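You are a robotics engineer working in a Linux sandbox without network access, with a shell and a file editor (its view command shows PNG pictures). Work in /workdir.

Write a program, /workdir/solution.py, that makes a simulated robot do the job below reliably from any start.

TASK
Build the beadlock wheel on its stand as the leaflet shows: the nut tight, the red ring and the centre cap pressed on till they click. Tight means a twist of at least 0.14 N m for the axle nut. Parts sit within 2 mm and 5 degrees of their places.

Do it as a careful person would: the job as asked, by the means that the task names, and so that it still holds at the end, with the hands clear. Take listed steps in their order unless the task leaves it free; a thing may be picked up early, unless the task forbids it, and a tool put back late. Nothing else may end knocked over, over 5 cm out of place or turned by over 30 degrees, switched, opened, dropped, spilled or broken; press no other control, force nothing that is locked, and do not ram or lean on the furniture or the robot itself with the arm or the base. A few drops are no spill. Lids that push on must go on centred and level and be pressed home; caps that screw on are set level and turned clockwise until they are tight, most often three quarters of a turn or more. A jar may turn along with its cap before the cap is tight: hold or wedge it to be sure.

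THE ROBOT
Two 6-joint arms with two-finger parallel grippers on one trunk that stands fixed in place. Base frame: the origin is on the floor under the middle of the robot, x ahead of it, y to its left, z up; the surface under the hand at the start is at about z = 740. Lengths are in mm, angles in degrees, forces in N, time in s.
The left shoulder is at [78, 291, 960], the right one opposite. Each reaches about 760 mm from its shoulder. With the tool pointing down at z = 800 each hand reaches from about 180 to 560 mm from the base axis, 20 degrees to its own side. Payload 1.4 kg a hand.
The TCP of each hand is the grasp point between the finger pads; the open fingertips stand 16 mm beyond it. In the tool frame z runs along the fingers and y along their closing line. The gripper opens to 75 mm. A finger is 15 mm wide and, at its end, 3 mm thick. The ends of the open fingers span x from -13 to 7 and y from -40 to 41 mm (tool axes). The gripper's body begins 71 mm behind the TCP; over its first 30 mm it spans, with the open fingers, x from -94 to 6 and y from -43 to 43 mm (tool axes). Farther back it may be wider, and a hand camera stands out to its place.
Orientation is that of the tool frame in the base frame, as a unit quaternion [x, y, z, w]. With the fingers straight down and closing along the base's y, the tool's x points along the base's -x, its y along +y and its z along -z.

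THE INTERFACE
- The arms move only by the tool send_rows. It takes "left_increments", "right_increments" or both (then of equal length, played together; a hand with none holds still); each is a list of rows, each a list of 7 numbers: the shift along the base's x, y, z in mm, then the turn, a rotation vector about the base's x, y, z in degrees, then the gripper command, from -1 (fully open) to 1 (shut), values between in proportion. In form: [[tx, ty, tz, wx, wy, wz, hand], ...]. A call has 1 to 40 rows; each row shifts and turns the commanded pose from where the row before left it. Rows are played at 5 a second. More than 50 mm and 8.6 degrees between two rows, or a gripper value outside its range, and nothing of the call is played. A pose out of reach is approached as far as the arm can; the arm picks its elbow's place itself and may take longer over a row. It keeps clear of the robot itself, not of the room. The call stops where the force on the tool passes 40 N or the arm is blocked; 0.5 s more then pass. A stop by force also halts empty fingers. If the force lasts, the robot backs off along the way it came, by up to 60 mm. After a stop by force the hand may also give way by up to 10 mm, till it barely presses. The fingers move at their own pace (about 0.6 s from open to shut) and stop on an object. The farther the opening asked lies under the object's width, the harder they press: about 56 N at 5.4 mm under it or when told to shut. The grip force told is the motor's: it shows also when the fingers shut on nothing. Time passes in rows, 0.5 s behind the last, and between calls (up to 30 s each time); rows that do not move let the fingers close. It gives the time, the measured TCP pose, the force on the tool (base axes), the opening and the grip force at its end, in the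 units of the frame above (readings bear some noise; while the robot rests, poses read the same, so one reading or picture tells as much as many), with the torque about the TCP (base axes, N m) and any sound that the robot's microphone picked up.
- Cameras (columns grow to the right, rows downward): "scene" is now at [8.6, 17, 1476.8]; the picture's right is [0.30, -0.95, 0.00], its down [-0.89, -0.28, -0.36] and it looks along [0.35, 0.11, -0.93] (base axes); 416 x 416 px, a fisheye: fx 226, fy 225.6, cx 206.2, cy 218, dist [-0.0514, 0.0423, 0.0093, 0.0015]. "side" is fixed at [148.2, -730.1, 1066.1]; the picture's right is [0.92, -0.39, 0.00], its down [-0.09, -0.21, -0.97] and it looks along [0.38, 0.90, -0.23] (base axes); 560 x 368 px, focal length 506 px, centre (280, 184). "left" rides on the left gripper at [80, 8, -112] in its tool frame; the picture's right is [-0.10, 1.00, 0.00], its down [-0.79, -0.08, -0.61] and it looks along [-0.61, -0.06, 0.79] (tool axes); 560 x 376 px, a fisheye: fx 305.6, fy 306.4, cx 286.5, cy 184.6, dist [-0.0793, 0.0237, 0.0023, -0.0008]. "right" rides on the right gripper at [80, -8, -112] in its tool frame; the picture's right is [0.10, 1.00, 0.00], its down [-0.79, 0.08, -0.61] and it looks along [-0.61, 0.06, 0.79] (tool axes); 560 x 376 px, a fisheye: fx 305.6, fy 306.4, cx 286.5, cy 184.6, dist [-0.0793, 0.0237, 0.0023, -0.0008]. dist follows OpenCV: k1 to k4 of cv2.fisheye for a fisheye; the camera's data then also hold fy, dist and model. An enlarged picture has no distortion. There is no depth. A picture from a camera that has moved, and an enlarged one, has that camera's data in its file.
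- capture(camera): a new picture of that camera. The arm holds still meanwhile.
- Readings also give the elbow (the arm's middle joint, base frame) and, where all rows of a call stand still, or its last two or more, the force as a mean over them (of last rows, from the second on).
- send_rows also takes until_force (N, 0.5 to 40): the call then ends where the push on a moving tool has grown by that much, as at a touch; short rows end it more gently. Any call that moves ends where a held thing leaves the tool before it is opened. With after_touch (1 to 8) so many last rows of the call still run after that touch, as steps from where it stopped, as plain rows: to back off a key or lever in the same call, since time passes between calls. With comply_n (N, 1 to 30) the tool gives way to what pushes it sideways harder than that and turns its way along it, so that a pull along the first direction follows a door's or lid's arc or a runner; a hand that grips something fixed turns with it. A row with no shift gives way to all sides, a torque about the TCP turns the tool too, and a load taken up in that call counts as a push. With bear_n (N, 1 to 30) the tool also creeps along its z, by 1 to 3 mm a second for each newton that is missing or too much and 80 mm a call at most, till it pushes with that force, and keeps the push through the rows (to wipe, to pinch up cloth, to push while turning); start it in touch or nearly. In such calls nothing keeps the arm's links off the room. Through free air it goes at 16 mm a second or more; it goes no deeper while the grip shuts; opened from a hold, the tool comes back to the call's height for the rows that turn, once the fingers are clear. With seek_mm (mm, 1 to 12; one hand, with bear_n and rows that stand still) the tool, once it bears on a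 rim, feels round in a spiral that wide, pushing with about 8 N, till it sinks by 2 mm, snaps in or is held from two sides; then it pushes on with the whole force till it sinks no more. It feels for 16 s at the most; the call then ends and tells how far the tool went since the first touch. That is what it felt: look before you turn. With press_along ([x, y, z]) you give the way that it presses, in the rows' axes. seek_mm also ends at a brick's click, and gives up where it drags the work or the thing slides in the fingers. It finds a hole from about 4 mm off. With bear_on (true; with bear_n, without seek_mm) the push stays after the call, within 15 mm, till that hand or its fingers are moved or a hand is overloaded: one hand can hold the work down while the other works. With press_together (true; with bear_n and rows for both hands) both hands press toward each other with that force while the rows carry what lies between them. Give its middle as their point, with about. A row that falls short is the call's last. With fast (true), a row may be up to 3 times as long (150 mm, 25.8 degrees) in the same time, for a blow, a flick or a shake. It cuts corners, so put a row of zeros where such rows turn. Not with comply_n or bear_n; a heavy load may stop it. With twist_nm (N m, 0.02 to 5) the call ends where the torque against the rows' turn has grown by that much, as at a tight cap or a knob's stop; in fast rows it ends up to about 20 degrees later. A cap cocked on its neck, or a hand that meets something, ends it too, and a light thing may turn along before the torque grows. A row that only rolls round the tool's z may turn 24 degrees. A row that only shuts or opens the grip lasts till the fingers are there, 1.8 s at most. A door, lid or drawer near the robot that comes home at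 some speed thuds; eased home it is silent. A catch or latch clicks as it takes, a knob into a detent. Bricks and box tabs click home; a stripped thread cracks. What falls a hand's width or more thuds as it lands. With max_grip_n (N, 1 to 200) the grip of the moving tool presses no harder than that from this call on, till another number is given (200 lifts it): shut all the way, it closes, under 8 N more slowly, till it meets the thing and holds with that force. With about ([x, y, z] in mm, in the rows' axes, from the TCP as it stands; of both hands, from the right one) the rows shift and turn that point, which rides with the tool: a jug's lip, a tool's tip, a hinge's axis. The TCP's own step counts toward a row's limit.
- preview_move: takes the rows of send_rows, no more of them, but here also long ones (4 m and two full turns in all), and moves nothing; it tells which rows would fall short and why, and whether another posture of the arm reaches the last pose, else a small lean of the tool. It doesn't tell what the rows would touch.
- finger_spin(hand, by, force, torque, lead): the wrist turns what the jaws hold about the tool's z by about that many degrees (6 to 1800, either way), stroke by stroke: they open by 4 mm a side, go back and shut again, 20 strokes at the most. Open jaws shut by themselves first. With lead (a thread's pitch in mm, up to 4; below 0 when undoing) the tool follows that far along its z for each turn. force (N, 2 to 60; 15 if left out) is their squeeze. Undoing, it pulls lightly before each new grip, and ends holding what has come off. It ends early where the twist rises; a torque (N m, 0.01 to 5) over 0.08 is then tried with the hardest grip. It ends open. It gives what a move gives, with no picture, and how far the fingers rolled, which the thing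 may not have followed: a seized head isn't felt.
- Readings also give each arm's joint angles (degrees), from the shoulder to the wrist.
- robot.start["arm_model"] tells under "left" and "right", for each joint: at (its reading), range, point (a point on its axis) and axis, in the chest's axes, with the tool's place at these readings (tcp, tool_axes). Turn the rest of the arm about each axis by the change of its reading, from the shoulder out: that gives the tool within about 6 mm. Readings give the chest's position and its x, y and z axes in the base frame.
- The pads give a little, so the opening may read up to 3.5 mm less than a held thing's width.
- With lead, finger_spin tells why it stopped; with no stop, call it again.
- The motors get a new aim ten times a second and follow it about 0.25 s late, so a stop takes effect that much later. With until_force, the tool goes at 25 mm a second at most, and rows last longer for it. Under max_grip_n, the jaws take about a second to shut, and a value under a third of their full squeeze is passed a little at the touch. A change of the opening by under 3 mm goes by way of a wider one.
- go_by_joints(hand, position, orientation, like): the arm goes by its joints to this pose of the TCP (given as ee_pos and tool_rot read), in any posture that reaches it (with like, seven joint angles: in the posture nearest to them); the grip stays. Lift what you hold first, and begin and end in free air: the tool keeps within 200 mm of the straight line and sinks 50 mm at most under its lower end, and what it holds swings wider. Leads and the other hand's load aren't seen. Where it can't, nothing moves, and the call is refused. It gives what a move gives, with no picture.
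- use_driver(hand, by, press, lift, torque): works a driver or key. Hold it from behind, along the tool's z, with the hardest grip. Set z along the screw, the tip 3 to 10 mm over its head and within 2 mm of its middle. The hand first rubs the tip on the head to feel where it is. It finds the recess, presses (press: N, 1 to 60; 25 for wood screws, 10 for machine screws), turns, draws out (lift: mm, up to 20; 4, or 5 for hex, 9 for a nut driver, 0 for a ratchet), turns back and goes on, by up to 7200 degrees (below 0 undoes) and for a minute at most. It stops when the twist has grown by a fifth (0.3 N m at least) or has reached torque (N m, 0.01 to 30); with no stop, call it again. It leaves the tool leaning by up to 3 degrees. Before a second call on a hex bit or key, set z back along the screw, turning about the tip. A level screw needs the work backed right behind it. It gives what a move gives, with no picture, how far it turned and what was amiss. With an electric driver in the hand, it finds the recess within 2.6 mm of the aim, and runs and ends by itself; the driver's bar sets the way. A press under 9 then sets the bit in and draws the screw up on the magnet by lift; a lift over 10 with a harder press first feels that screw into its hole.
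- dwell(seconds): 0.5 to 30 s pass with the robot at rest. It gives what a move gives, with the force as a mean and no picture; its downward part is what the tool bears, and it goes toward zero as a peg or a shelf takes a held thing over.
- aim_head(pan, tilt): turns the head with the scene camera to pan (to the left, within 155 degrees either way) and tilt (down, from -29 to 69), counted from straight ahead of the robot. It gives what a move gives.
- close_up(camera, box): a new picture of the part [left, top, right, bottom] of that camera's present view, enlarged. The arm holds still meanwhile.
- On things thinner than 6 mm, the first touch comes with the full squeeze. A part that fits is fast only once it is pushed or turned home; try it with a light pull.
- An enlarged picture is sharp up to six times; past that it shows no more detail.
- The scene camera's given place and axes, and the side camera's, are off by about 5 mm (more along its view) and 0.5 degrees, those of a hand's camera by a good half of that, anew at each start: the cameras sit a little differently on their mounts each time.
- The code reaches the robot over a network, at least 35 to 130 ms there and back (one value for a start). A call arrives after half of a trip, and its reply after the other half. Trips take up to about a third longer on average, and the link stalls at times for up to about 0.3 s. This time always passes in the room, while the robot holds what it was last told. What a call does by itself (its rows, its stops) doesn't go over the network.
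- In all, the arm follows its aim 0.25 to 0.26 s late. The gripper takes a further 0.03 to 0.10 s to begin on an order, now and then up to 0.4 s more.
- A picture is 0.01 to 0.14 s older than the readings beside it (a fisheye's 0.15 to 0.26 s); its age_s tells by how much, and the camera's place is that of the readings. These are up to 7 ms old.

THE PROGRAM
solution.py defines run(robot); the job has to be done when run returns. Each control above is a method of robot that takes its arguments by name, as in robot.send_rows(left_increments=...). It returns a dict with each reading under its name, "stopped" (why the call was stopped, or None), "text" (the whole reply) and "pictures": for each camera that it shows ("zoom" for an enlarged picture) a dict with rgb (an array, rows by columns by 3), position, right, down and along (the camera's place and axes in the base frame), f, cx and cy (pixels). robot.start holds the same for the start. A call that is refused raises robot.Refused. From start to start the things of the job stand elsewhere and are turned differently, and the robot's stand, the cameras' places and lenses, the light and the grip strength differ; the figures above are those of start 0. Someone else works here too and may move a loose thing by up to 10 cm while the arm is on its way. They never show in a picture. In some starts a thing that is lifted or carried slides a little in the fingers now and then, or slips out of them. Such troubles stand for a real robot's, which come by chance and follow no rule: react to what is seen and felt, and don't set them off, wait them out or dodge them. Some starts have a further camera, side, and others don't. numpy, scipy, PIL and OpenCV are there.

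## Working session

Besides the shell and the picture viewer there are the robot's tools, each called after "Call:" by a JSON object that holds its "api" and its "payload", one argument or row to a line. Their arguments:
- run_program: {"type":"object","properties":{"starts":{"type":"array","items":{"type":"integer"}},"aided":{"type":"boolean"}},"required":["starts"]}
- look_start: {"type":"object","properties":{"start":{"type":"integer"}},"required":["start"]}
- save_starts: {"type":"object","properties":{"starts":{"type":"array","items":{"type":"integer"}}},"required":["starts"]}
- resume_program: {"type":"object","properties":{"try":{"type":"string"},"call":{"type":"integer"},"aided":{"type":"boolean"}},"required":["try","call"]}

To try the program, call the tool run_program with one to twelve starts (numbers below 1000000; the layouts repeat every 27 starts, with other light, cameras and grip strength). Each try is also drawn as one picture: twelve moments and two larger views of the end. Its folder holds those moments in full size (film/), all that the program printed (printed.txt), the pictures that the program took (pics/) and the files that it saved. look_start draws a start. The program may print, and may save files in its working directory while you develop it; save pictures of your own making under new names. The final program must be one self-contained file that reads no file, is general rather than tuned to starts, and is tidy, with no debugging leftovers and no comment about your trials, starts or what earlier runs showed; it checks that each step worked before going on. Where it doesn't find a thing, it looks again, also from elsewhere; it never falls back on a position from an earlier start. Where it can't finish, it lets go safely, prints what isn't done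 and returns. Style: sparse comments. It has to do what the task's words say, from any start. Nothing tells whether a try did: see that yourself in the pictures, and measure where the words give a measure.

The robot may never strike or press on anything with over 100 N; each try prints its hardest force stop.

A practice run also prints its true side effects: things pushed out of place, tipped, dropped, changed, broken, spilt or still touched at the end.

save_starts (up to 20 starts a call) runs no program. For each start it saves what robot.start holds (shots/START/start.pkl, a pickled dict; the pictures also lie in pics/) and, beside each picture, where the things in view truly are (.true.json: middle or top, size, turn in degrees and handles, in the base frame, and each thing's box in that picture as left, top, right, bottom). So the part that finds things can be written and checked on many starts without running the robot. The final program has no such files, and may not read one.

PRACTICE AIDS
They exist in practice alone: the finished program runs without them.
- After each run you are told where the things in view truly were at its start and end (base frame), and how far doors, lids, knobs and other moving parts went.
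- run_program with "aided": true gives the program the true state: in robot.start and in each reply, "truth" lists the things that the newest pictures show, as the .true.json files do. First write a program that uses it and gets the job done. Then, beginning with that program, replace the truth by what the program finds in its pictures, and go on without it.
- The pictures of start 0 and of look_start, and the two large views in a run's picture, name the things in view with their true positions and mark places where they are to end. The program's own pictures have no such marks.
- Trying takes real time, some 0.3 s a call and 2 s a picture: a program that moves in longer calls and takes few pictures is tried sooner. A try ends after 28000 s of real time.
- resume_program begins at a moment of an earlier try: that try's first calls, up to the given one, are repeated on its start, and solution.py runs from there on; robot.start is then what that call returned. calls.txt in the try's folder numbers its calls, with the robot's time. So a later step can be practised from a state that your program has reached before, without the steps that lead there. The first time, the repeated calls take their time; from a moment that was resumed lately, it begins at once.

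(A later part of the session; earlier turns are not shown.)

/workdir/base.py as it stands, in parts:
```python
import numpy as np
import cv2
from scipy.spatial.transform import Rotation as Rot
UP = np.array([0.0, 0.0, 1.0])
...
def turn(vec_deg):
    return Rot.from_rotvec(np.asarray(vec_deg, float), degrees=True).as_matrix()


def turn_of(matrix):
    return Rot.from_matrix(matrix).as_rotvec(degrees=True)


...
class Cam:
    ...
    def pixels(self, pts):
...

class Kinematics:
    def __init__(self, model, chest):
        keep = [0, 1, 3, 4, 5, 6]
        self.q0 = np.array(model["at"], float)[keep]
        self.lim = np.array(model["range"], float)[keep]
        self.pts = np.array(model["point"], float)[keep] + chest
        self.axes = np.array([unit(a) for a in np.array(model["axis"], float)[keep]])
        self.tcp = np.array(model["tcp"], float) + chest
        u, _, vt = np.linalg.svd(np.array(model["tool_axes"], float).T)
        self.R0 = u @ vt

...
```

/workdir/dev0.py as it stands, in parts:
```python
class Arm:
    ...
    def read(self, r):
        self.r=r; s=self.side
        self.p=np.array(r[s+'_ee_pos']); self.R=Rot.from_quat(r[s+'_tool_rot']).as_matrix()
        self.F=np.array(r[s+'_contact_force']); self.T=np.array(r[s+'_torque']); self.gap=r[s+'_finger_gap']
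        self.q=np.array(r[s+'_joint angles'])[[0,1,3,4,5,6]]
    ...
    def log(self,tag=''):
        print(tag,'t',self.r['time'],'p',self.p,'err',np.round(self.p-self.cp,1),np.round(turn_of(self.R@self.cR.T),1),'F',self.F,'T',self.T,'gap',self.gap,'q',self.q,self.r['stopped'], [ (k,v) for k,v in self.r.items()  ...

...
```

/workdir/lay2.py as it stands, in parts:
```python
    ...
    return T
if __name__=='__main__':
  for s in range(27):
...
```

View /workdir/v/a.png

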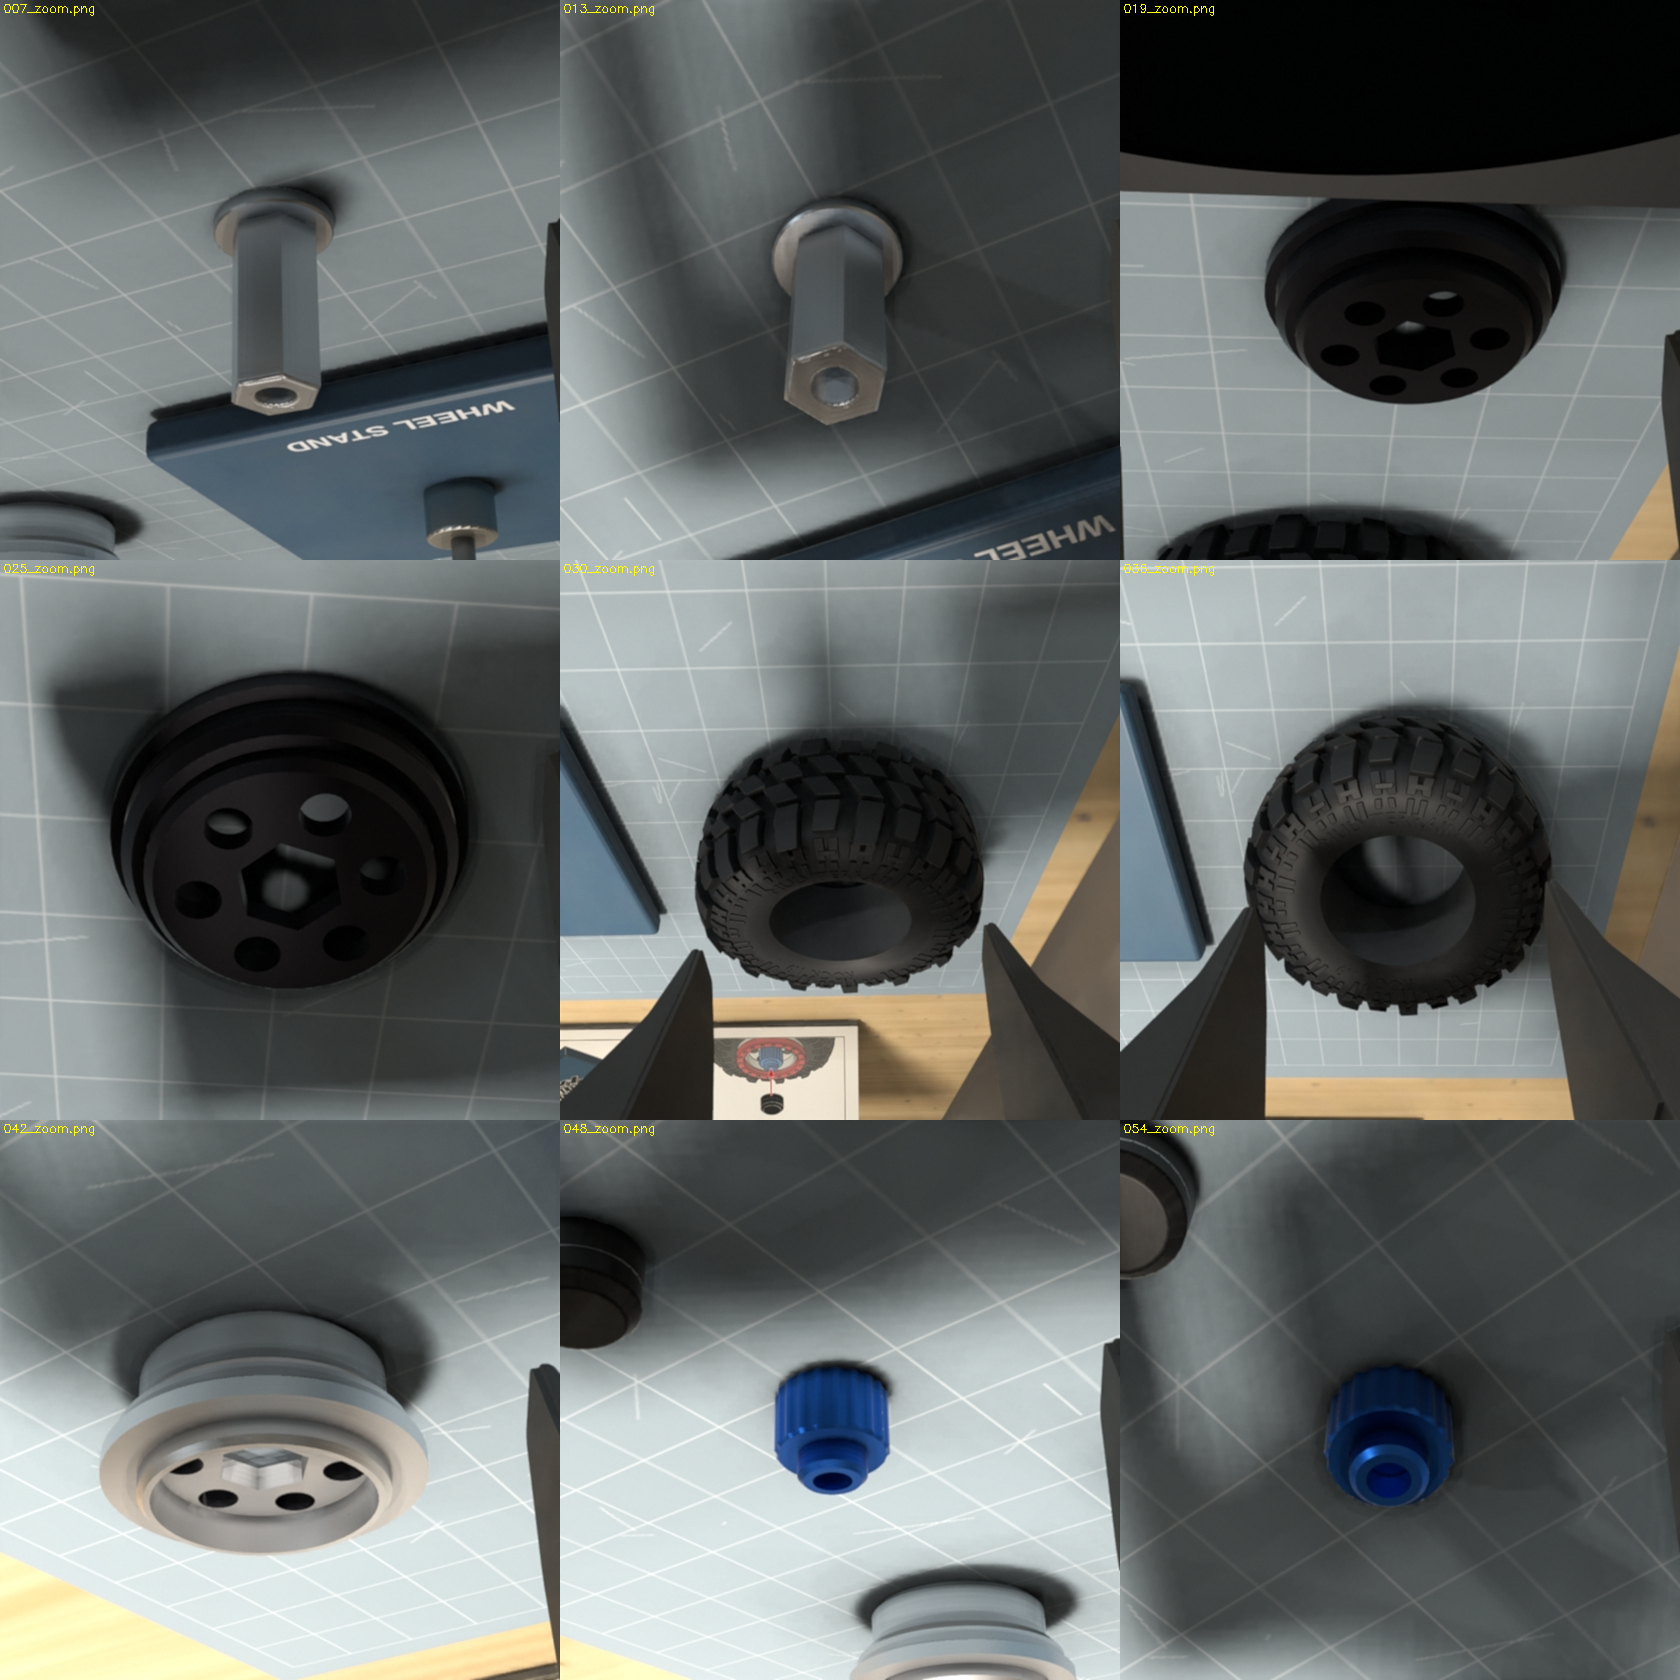

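View /workdir/v/b.png

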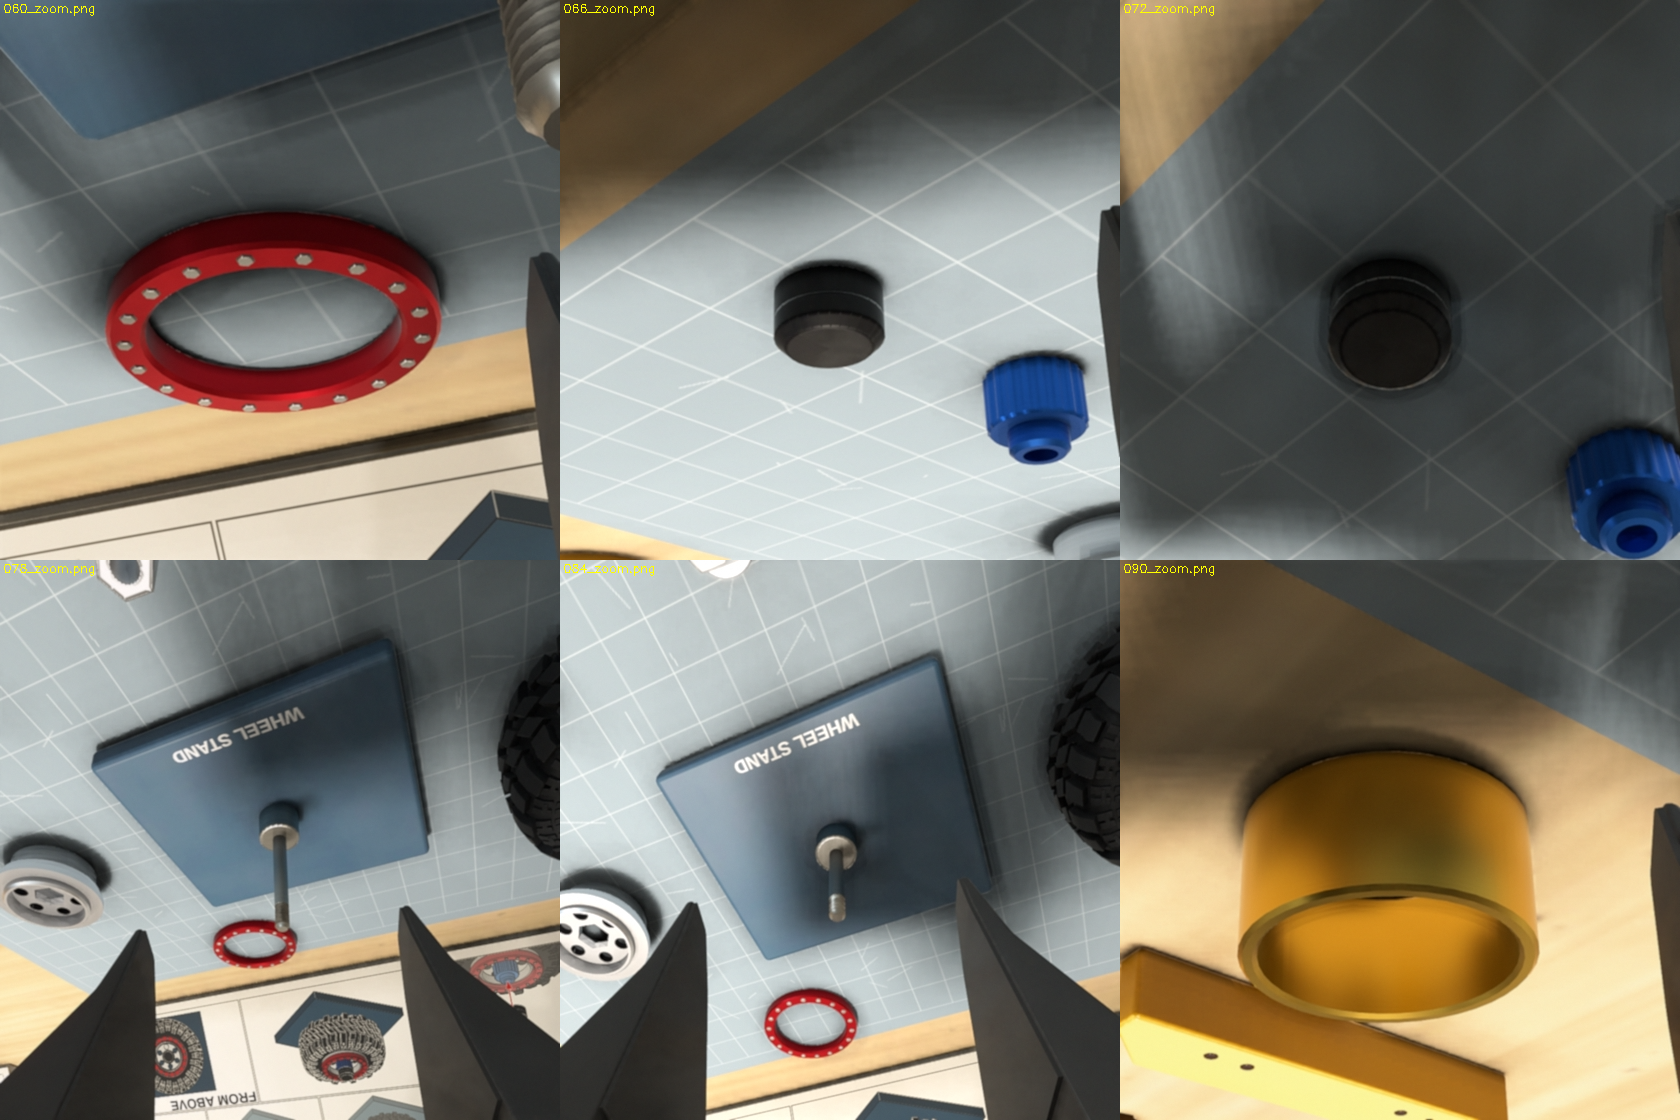

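```bash
cd /workdir; cat > util.py <<'E'
from base import *
import json,glob
np.set_printoptions(suppress=True,precision=2,linewidth=170)
def load(path):
    path=path.replace('.png','')
    d=json.load(open(path+'.json'));d['rgb']=cv2.imread(path+'.png')[:,:,::-1].copy()
    return Cam(d)
def ortho(c,cx,cy,half,res,z=740):
    n=int(2*half/res);g=(np.arange(n)-n/2)*res
    P=np.stack(np.broadcast_arrays(cx-g[:,None],cy-g[None,:],z),-1)
    uv=c.pixels(P).astype(np.float32)
    return cv2.remap(c.rgb,uv[...,0],uv[...,1],cv2.INTER_CUBIC)
def save(n,*ims,cols=None):
    cols=cols or len(ims)
    h=max(i.shape[0] for i in ims);w=max(i.shape[1] for i in ims)
    M=np.zeros(((len(ims)+cols-1)//cols*h,cols*w,3),np.uint8)
    for k,i in enumerate(ims):
        if i.ndim==2:i=np.dstack([i]*3)
        M[k//cols*h:k//cols*h+i.shape[0],k%cols*w:k%cols*w+i.shape[1]]=np.clip(i,0,255)
    cv2.imwrite(f'/workdir/v/{n}.png',M[:,:,::-1])
E
python3 - <<'E'
from util import *
c=load('runs/003_start2/pics/009_zoom')
a=ortho(c,465,165,300,0.75)
c=load('runs/005_start2/pics/083_left')
b=ortho(c,465,165,300,0.75)
save('a',a,b)
E
```

```text
(no output)
```

View /workdir/v/a.png

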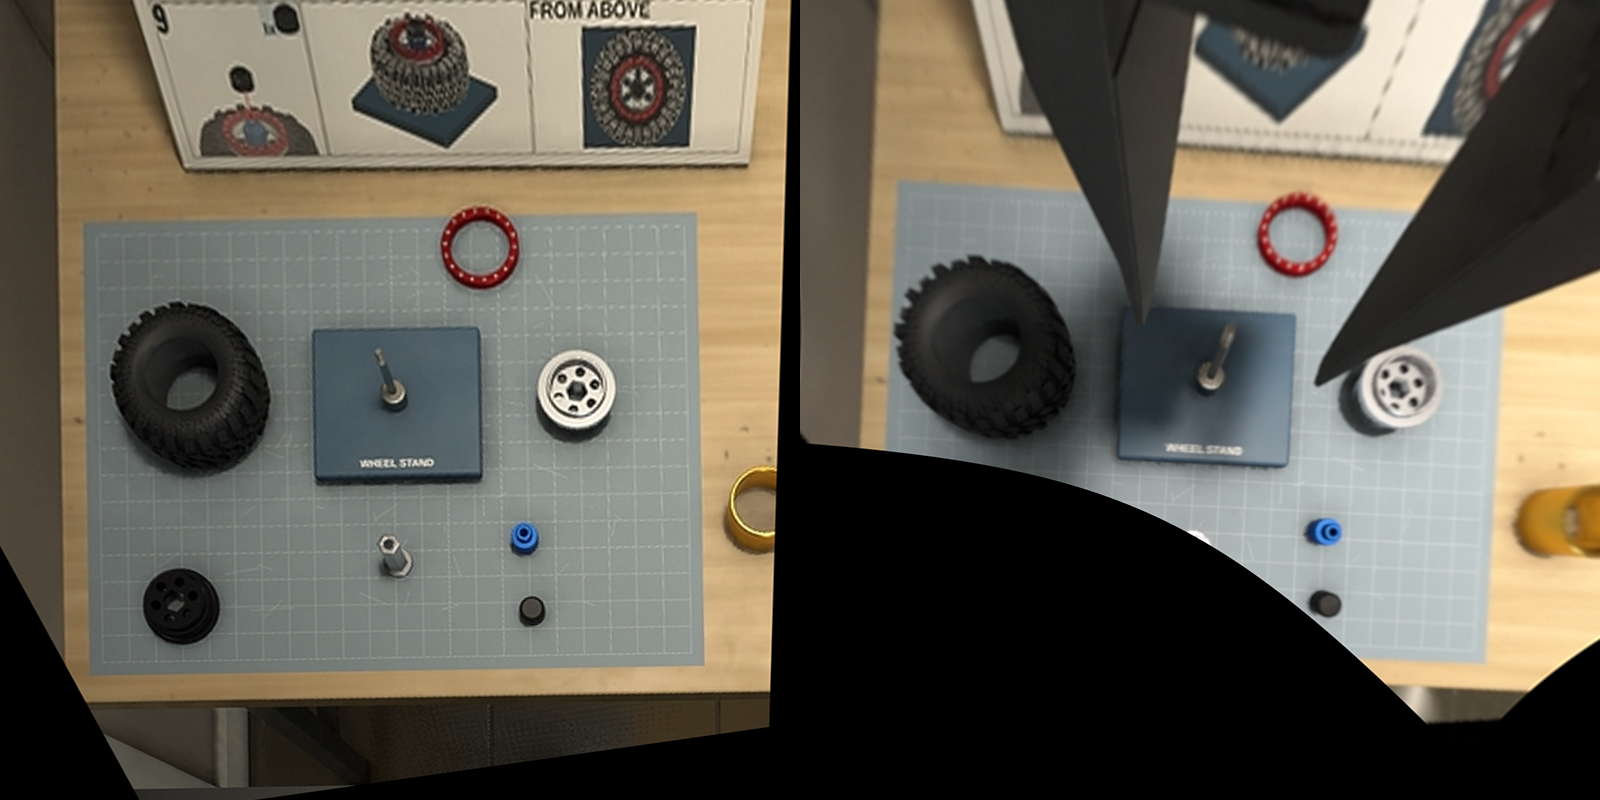

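```bash
cd /workdir; python3 - <<'E'
s=open('base.py').read()
s=s.replace('''

class Kinematics:''','''
    def rays(self, uv):
        m = (np.asarray(uv, float) - self.c) / self.f
        if self.k is None:
            v = np.concatenate([m, np.ones_like(m[..., :1])], -1)
        else:
            ts = np.linspace(0, 1.4, 300)
            r = np.linalg.norm(m, axis=-1, keepdims=True) + 1e-9
            t = np.interp(r, ts * (1 + sum(k * ts ** (2 * i + 2) for i, k in enumerate(self.k))), ts)
            v = np.concatenate([m / r * np.sin(t), np.cos(t)], -1)
        return v / np.linalg.norm(v, axis=-1, keepdims=True) @ self.R.T

    def on_plane(self, uv, z):
        d = self.rays(uv)
        return self.p + d * ((z - self.p[2]) / np.minimum(d[..., 2:], -1e-3))

    def placed(self, p, R):
        other = copy.copy(self)
        other.p, other.R = np.array(p, float), np.array(R, float)
        return other


class Kinematics:''').replace("import numpy as np\n","import copy\n\nimport numpy as np\n",1)
open('base.py','w').write(s)
E
cat > grid.py <<'E'


PITCH = 20.0


def ridge_points(cam, sigma=1.0):
    """Sub-pixel points of thin pale lines on a greyish ground: their rays and the normals of their planes of sight."""
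    rgb = cam.rgb.astype(np.float32)
    g = cv2.GaussianBlur(np.log(rgb.mean(2) + 12), (0, 0), sigma)
    gy, gx = np.gradient(g)
    gxy, gxx = np.gradient(gx)
    gyy = np.gradient(gy, axis=0)
    half = np.hypot((gxx - gyy) / 2, gxy)
    low, high = (gxx + gyy) / 2 - half, (gxx + gyy) / 2 + half
    soft = cv2.GaussianBlur(g, (0, 0), 1.5)
    sy, sx = np.gradient(soft)
    sxy, sxx = np.gradient(sx)
    syy = np.gradient(sy, axis=0)
    a, b = cv2.GaussianBlur((sxx - syy) * half, (0, 0), 2), cv2.GaussianBlur(2 * sxy * half, (0, 0), 2)
    ang = 0.5 * np.arctan2(b, a) + np.pi / 2
    nx, ny = np.cos(ang), np.sin(ang)
    t = -(gx * nx + gy * ny) / np.minimum(low, -1e-6)
    ground = cv2.medianBlur(cam.rgb, 9).astype(np.float32) + 1
    spread = cv2.morphologyEx(np.log(ground.mean(2) + 12), cv2.MORPH_GRADIENT, np.ones((9, 9), np.uint8))
    ok = (np.abs(t) < 0.55) & (low < -0.0035) & (np.abs(high) < -0.6 * low) & (spread < 0.3)
    ok &= (ground[..., 2] > 0.85 * ground[..., 0]) & (ground[..., 2] < 1.6 * ground[..., 0]) & (ground.mean(2) > 22)
    ok[:4] = ok[-4:] = ok[:, :4] = ok[:, -4:] = False
    n, labels, stats, _ = cv2.connectedComponentsWithStats(ok.astype(np.uint8))
    ok &= (np.maximum(stats[:, 2], stats[:, 3]) >= 7)[labels]
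    v, u = np.nonzero(ok)
    uv = np.c_[u + t[ok] * nx[ok], v + t[ok] * ny[ok]]
    along = np.c_[-ny[ok], nx[ok]]
    rays = cam.rays(uv) @ cam.R
    normals = np.cross(rays, cam.rays(uv + along) @ cam.R)
    return rays, normals / np.linalg.norm(normals, axis=1, keepdims=True), uv


def grid_pose(cams, p, R, heading, origin, z, loose=8.0):
    """The camera's place and axes by the mat's grid, nearest to (p, R); the place is good up to whole squares."""
    parts = [ridge_points(c) for c in cams]
    rays, normals = (np.concatenate([x[i] for x in parts]) for i in (0, 1))
    focal = np.concatenate([np.full(len(x[0]), c.f[0]) for x, c in zip(parts, cams)])
    M = turn([0, 0, heading])
    R = M.T @ R
    p = M.T @ (p - np.r_[origin, z])
    keep = (rays @ R.T)[:, 2] < -0.25
    rays, normals, focal = rays[keep], normals[keep], focal[keep]
    if len(rays) < 200:
        return None
    for width in np.radians([loose, loose, 6, 5, 4, 3, 3, 2.5, 2.5, 2, 2, 2]):
        n, d = normals @ R.T, rays @ R.T
        off = np.abs(n[:, :2]) / np.sqrt(1 - d[:, :2] ** 2 + 1e-6)
        axis = off.argmin(1)
        w = np.exp(-0.5 * (off.min(1) / width) ** 2)
        e = np.eye(3)[axis]
        J = np.cross(n, e)
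        step = np.linalg.solve((J.T * w) @ J + 2 * np.eye(3), -(J.T * w) @ (n * e).sum(1))
        R = turn(np.degrees(step)) @ R
    keep = off.min(1) < np.radians(9)
    rays, focal, across = rays[keep], focal[keep], 1 - axis[keep]
    idx = np.arange(len(rays))
    if min((across == 0).sum(), (across == 1).sum()) < 60:
        return None
    best = (-1,)
    pick = idx[:: max(1, len(idx) // 1200)]
    heights = p[2] + np.arange(-16, 16.1, 0.8)
    for tilt in itertools.product((-1.2, -0.6, 0, 0.6, 1.2), (-1.2, -0.6, 0, 0.6, 1.2), (-0.6, 0, 0.6)):
        d = rays[pick] @ (turn(tilt) @ R).T
        s = d[np.arange(len(pick)), across[pick]] / -d[:, 2]
        waves = np.exp(2j * np.pi / PITCH * np.outer(heights, s).astype(np.float32))
        sums = np.stack([waves[:, across[pick] == k].sum(1) for k in (0, 1)], 1)
        i = np.abs(sums).sum(1).argmax()
        if np.abs(sums[i]).sum() > best[0]:
            best = (np.abs(sums[i]).sum(), tilt, heights[i], -np.angle(sums[i]) / (2 * np.pi) * PITCH)
    R = turn(best[1]) @ R
    p = np.r_[p[:2] + (best[3] - p[:2] + PITCH / 2) % PITCH - PITCH / 2, best[2]]
    e = np.eye(3)[across]
    for width in (5, 4, 3, 2, 1.5, 1.2, 1, 0.8, 0.7, 0.6, 0.6):
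        d = rays @ R.T
        reach = p[2] / -d[:, 2]
        s = p[across] + reach * d[idx, across]
        res = (s + PITCH / 2) % PITCH - PITCH / 2
        slope = e - np.outer(d[idx, across] / d[:, 2], UP)
        size = reach * np.linalg.norm(slope, axis=1) / focal
        J = np.c_[slope, np.cross(d, slope) * reach[:, None]] / size[:, None]
        res = res / size
        w = np.exp(-0.5 * (res / width) ** 2) * (size < 2.5)
        H = (J.T * w) @ J + 1e-3 * np.eye(6)
        step = np.linalg.solve(H, -(J.T * w) @ res)
        p, R = p + step[:3], turn(np.degrees(step[3:])) @ R
    good = (np.abs(res) < 0.8) & (size < 2.5)
    doubt = np.sqrt(np.diag(np.linalg.inv(H)))
    info = dict(n=int(good.sum()), share=float(good.sum() / max(1, (size < 2.5).sum())), mm=doubt[:3].max(), deg=np.degrees(doubt[3:].max()))
    return M @ p + np.r_[origin, z], M @ R, info
E
sed -i 's/^import copy$/import copy\nimport itertools/' base.py
cat > t2.py <<'E'
from util import *
import time
exec(open('grid.py').read())
fs=sorted(glob.glob('runs/005_start2/pics/*_left.png'))[1:]
for f in fs:
    c=load(f);n=int(f.split('/')[-1][:3])
    z=load(f'runs/005_start2/pics/{n+1:03d}_zoom')
    for cams in([c],[z]):
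        t=time.time()
        r=grid_pose(cams,c.p,c.R,0,np.array([430,165]),740.3)
        if r is None: print(n,None);continue
        p,R,i=r
        print(n,c.p,p-c.p,turn_of(R@c.R.T),{k:round(float(v),2) for k,v in i.items()},round(time.time()-t,2))
E
python3 t2.py
```

```text
6 [199.  243.6 860.3] [ 2.06 -4.3  -0.61] [-1.43  0.88  2.48] {'n': 1221.0, 'share': 0.89, 'mm': 0.17, 'deg': 0.06} 0.49
6 [199.  243.6 860.3] [ 3.45 -4.85 -1.14] [-1.67  0.44  2.4 ] {'n': 3843.0, 'share': 0.92, 'mm': 0.04, 'deg': 0.01} 0.52
12 [260.5 216.5 905. ] [-16.99  -3.89   0.3 ] [-0.73  0.26  3.17] {'n': 2390.0, 'share': 0.82, 'mm': 0.12, 'deg': 0.04} 0.53
12 [260.5 216.5 905. ] [ 3.62 -4.51 -0.54] [-0.84 -0.01  3.15] {'n': 4189.0, 'share': 0.82, 'mm': 0.05, 'deg': 0.02} 0.5
18 [152.3 315.6 872.4] [ 2.62 11.04 -1.21] [-2.1  -0.15  2.32] {'n': 518.0, 'share': 0.81, 'mm': 0.55, 'deg': 0.13} 0.27
18 [152.3 315.6 872.4] [ 5.34 -8.13 -0.85] [-2.1  -0.41  2.1 ] {'n': 2953.0, 'share': 0.94, 'mm': 0.06, 'deg': 0.01} 0.51
24 [218.2 323.1 891.4] [-2.58 -0.87 18.18] [ 3.81 -0.59  4.81] {'n': 509.0, 'share': 0.32, 'mm': 0.32, 'deg': 0.07} 0.49
24 [218.2 323.1 891.4] [ 5.96 -7.96 -0.02] [-1.13 -0.6   2.84] {'n': 3086.0, 'share': 0.87, 'mm': 0.06, 'deg': 0.02} 0.52
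29 [304.5 313.9 896.4] [-9.08  3.57  4.02] [ 1.16 -3.31  4.72] {'n': 439.0, 'share': 0.48, 'mm': 0.41, 'deg': 0.1} 0.41
29 [304.5 313.9 896.4] [ 5.74 -5.58 -0.76] [-2.04 -0.5   2.45] {'n': 3096.0, 'share': 0.75, 'mm': 0.06, 'deg': 0.02} 0.56
35 [368.5 316.2 942.3] [ 4.52 14.71  1.02] [-0.95 -0.33  3.18] {'n': 1201.0, 'share': 0.77, 'mm': 0.19, 'deg': 0.05} 0.59
35 [368.5 316.2 942.3] [ 5.18 -4.94 -0.14] [-1.12 -0.43  3.13] {'n': 3016.0, 'share': 0.77, 'mm': 0.1, 'deg': 0.03} 0.51
41 [331.7 127.7 855.6] [ 3.1  -1.23 -0.73] [-1.05  1.26  2.28] {'n': 1986.0, 'share': 0.85, 'mm': 0.09, 'deg': 0.03} 0.45
41 [331.7 127.7 855.6] [ 4.13 -2.14 -1.71] [-1.33  0.91  2.27] {'n': 4122.0, 'share': 0.88, 'mm': 0.04, 'deg': 0.01} 0.63
47 [236.1 176.6 848.4] [ 1.73 -1.58 -0.88] [-0.81  1.31  2.47] {'n': 1832.0, 'share': 0.88, 'mm': 0.1, 'deg': 0.04} 0.65
47 [236.1 176.6 848.4] [ 3.23 -2.55 -1.47] [-1.21  0.94  2.37] {'n': 5256.0, 'share': 0.94, 'mm': 0.04, 'deg': 0.01} 0.54
53 [289.  137.8 892.8] [ 3.02 -1.6  -0.32] [-0.42  0.44  3.18] {'n': 2622.0, 'share': 0.88, 'mm': 0.09, 'deg': 0.03} 0.52
53 [289.  137.8 892.8] [ 3.17 -2.17 -0.98] [-0.52  0.26  3.16] {'n': 4376.0, 'share': 0.94, 'mm': 0.05, 'deg': 0.01} 0.54
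59 [429.9 165.5 847.1] [ 1.11 -3.8   8.18] [1.01 0.45 2.42] {'n': 749.0, 'share': 0.39, 'mm': 0.19, 'deg': 0.06} 0.6
59 [429.9 165.5 847.1] [ 2.98 15.63 -2.68] [-1.51  0.11  2.26] {'n': 1855.0, 'share': 0.49, 'mm': 0.06, 'deg': 0.02} 0.45
65 [194.3 186.2 843.2] [ 2.21 -1.03 -1.47] [-0.67  1.25  2.36] {'n': 1059.0, 'share': 0.92, 'mm': 0.19, 'deg': 0.06} 0.38
65 [194.3 186.2 843.2] [ 3.35 -2.15 -1.83] [-1.06  0.93  2.31] {'n': 4700.0, 'share': 0.97, 'mm': 0.04, 'deg': 0.01} 0.45
71 [243.5 141.  889.2] [ 2.4  -1.59 -0.53] [-0.2   0.35  3.15] {'n': 1908.0, 'share': 0.89, 'mm': 0.13, 'deg': 0.05} 0.64
71 [243.5 141.  889.2] [ 3.15 -1.91 -1.02] [-0.4   0.37  3.06] {'n': 3867.0, 'share': 0.98, 'mm': 0.06, 'deg': 0.02} 0.49
77 [308.9 223.  920.9] [ 1.09 14.6   2.27] [-1.06  0.58  2.31] {'n': 1529.0, 'share': 0.78, 'mm': 0.24, 'deg': 0.05} 0.63
77 [308.9 223.  920.9] [ 3.58 -5.42 -0.69] [-1.62  0.36  2.1 ] {'n': 3522.0, 'share': 0.73, 'mm': 0.06, 'deg': 0.02} 0.52
83 [369.  203.  966.6] [ -2.18 -12.21  10.02] [ 1.68 -0.88  3.03] {'n': 1527.0, 'share': 0.52, 'mm': 0.26, 'deg': 0.06} 0.54
83 [369.  203.  966.6] [ 3.47 -5.04 -0.27] [-0.76 -0.03  2.78] {'n': 3620.0, 'share': 0.65, 'mm': 0.1, 'deg': 0.02} 0.53
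89 [281.7  30.5 856.6] [ 3.25  0.7  -2.92] [-0.31  1.39  2.4 ] {'n': 1633.0, 'share': 0.92, 'mm': 0.15, 'deg': 0.05} 0.56
89 [281.7  30.5 856.6] [ 3.46 18.3  -3.7 ] [-0.23  0.94  2.59] {'n': 462.0, 'share': 0.97, 'mm': 0.5, 'deg': 0.16} 0.31
```

```bash
cd /workdir; cat > t3.py <<'E'
from util import *
exec(open('grid.py').read())
from scipy.ndimage import map_coordinates as mc
def cal(f,dp=(3.5,-4,-1),dr=(-1.1,0.4,2.6)):
    c=load(f)
    p,R,i=grid_pose([c],c.p+dp,turn(dr)@c.R,0,np.array([430,165]),740.3,4)
    return c.placed(p,R)
def tomo(c,xy,rs,zs,sig=1.0):
    g=cv2.GaussianBlur(np.log(c.rgb.astype(np.float32)+10),(0,0),sig)
    gx=cv2.Sobel(g,-1,1,0);gy=cv2.Sobel(g,-1,0,1)
    a=np.linspace(0,2*np.pi,120,endpoint=False)
    P=np.stack(np.broadcast_arrays(xy[0]+rs[None,:,None]*np.cos(a),xy[1]+rs[None,:,None]*np.sin(a),740+zs[:,None,None]),-1)
    uv=c.pixels(P);t=np.roll(uv,1,2)-np.roll(uv,-1,2);t/=np.linalg.norm(t,axis=-1,keepdims=True)
    u=uv.reshape(-1,120,2).astype(np.float32)
    GX=cv2.remap(gx,u[...,0],u[...,1],1).reshape(*uv.shape[:3],3);GY=cv2.remap(gy,u[...,0],u[...,1],1).reshape(*uv.shape[:3],3)
    n=np.linalg.norm(GX*t[...,1:]-GY*t[...,:1],axis=-1);l=np.linalg.norm(GX*t[...,:1]+GY*t[...,1:],axis=-1)
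    return np.tanh(np.maximum(n-2*l,0)/0.5).mean(-1)
if __name__=='__main__':
  P={'hub':([350,168],[7,13],13,38),'back':([320,329],[19,25],31,18),'tyre':([472,311],[30,36],56,48),'front':([467,32],[42],31,28),'nut':([365,72],[48,54],12,20),'ring':([583,102],[60],31,10),'cap':([312,68],[66,72],12,14),'stand':([465,165],[78,84],12,76),'brass':([381,-103],[90],28,30)}
  out=[]
  for n,(xy,ids,rm,zm) in P.items():
    cs=[cal(f'runs/005_start2/pics/{i:03d}_zoom') for i in ids]
    rs=np.arange(2,rm,.25);zs=np.arange(-1,zm,.5)
    best=(0,)
    xy=np.array(xy,float)
    for st in(1,.4,.15):
      for d in itertools.product((-st,0,st),repeat=2):
        s=sum((tomo(c,xy+d,rs,zs)**4).sum() for c in cs)
        if s>best[0]:best=(s,xy+d)
      xy=best[1]
    print(n,xy)
    k=int(min(520/rm,520/zm));k=min(k,30)
    rs=np.arange(1,rm*k)/k;zs=np.arange(-k,zm*k)/k
    m=np.vstack([np.mean([tomo(c,xy,rs,zs[j:j+40]) for c in cs],0) for j in range(0,len(zs),40)])
    im=cv2.applyColorMap((np.clip(m/m.max(),0,1)**1.5*255).astype(np.uint8),cv2.COLORMAP_INFERNO)[::-1,:,::-1].copy()
    from scipy.ndimage import maximum_filter
    pk=np.argwhere((m==maximum_filter(m,int(k*1.2)))&(m>0.45*m.max()))
    pk=sorted(pk,key=lambda q:-m[q[0],q[1]])[:14]
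    print('   ',[(round(float(rs[j]),1),round(float(zs[i]),1),round(float(m[i,j]),2)) for i,j in pk])
    for r in range(0,rm,5):cv2.putText(im,str(r),(r*k,im.shape[0]-2),0,.35,(0,255,0))
    for z in range(0,zm,5):cv2.putText(im,str(z),(0,im.shape[0]-(z+1)*k),0,.35,(0,255,0))
    out.append(im)
  save('a',*out,cols=3)
E
time python3 t3.py
```

```text
hub [351.55 167.85]
    [(10.0, 17.2, 0.38), (1.2, 37.1, 0.35), (0.5, 37.1, 0.33), (6.8, 8.8, 0.31), (0.5, -0.6, 0.29), (0.5, 3.1, 0.29), (1.7, 5.1, 0.28), (8.6, 12.2, 0.27), (2.2, 37.6, 0.27), (0.1, 0.8, 0.26), (1.2, 2.0, 0.26), (1.8, 2.4, 0.26), (10.5, 6.8, 0.26), (0.7, 6.6, 0.25)]
back [319.15 329.15]
    [(3.4, 13.2, 0.52), (4.0, 11.2, 0.49), (2.6, 9.9, 0.49), (1.5, 11.1, 0.42), (20.4, 13.8, 0.37), (0.1, 12.6, 0.37), (29.9, 15.9, 0.33), (5.3, 14.2, 0.33), (0.1, 16.3, 0.32), (21.2, 11.9, 0.32), (20.4, 8.4, 0.32), (17.5, 16.6, 0.32), (3.8, 7.6, 0.31), (21.9, 10.5, 0.31)]
tyre [473.55 309.45]
    [(52.0, 39.4, 0.39), (52.3, 40.6, 0.39), (51.1, 31.0, 0.38), (46.8, 5.1, 0.38), (48.1, 31.9, 0.38), (51.1, 29.6, 0.37), (51.3, 42.6, 0.37), (52.7, 42.2, 0.37), (51.3, 41.8, 0.37), (51.2, 43.9, 0.37), (47.4, 33.2, 0.37), (45.8, 2.3, 0.37), (51.8, 38.4, 0.36), (48.6, 35.0, 0.36)]
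front [468.55  33.25]
    [(26.2, 26.9, 0.68), (17.3, 23.9, 0.64), (20.4, 8.4, 0.58), (15.9, 24.9, 0.57), (2.1, 20.5, 0.54), (4.1, 21.8, 0.53), (2.1, 22.9, 0.52), (17.1, 25.9, 0.5), (18.9, 24.9, 0.49), (12.5, 26.5, 0.49), (23.9, 19.2, 0.47), (7.1, 19.9, 0.47), (7.0, 24.0, 0.46), (13.9, 27.3, 0.45)]
nut [366.55  73.55]
    [(1.3, 1.3, 0.39), (1.1, 15.3, 0.37), (2.0, 19.5, 0.36), (4.1, 16.4, 0.36), (0.0, 18.5, 0.34), (0.0, 14.0, 0.34), (7.5, 12.2, 0.33), (6.7, 10.8, 0.32), (2.7, 17.2, 0.32), (10.1, 16.3, 0.31), (0.0, 12.7, 0.3), (2.2, 15.7, 0.3), (8.8, 17.7, 0.3), (6.8, 4.4, 0.29)]
ring [584.55 101.25]
    [(20.1, 7.8, 0.71), (17.4, 9.4, 0.68), (20.4, 6.8, 0.65), (28.4, 7.9, 0.64), (24.9, 3.8, 0.63), (24.8, 9.9, 0.5), (30.9, 9.9, 0.41), (23.4, 9.9, 0.41), (26.8, 9.9, 0.39), (7.3, -0.9, 0.38), (4.6, 1.0, 0.34), (28.4, 2.8, 0.34), (14.8, 7.6, 0.32), (1.4, -0.7, 0.32)]
cap [313.55  69.55]
    [(1.2, 12.7, 0.41), (3.0, 11.6, 0.39), (1.2, 9.5, 0.38), (0.4, 1.1, 0.37), (7.7, 13.7, 0.37), (0.4, 9.5, 0.36), (3.0, 10.6, 0.34), (5.1, 9.1, 0.34), (0.0, 2.1, 0.33), (6.5, 9.6, 0.33), (9.0, 14.0, 0.33), (4.2, 8.1, 0.32), (7.8, 5.6, 0.32), (7.7, 11.3, 0.32)]
stand [466.55 163.6 ]
    [(2.0, 34.2, 0.52), (8.7, 33.5, 0.51), (8.5, 42.8, 0.44), (6.3, 31.0, 0.39), (3.5, 31.8, 0.39), (2.5, 43.2, 0.38), (8.8, 20.8, 0.38), (0.2, 26.2, 0.33), (2.2, 29.8, 0.33), (2.8, 28.8, 0.32), (3.8, 28.8, 0.32), (8.5, 29.2, 0.31), (6.3, 37.3, 0.31), (0.2, 27.8, 0.31)]
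brass [ 382.55 -101.45]
    [(23.4, 29.9, 0.53), (21.2, 29.7, 0.51), (0.1, 18.4, 0.46), (1.0, 16.6, 0.45), (2.9, 17.5, 0.45), (1.7, 18.2, 0.45), (0.1, 16.0, 0.43), (0.1, 17.4, 0.43), (2.1, 19.4, 0.4), (18.2, 29.6, 0.4), (20.8, 3.8, 0.39), (22.0, 4.5, 0.38), (21.1, 4.9, 0.38), (3.0, 18.9, 0.36)]
real	4m16.299s
user	3m29.687s
sys	0m57.054s
```

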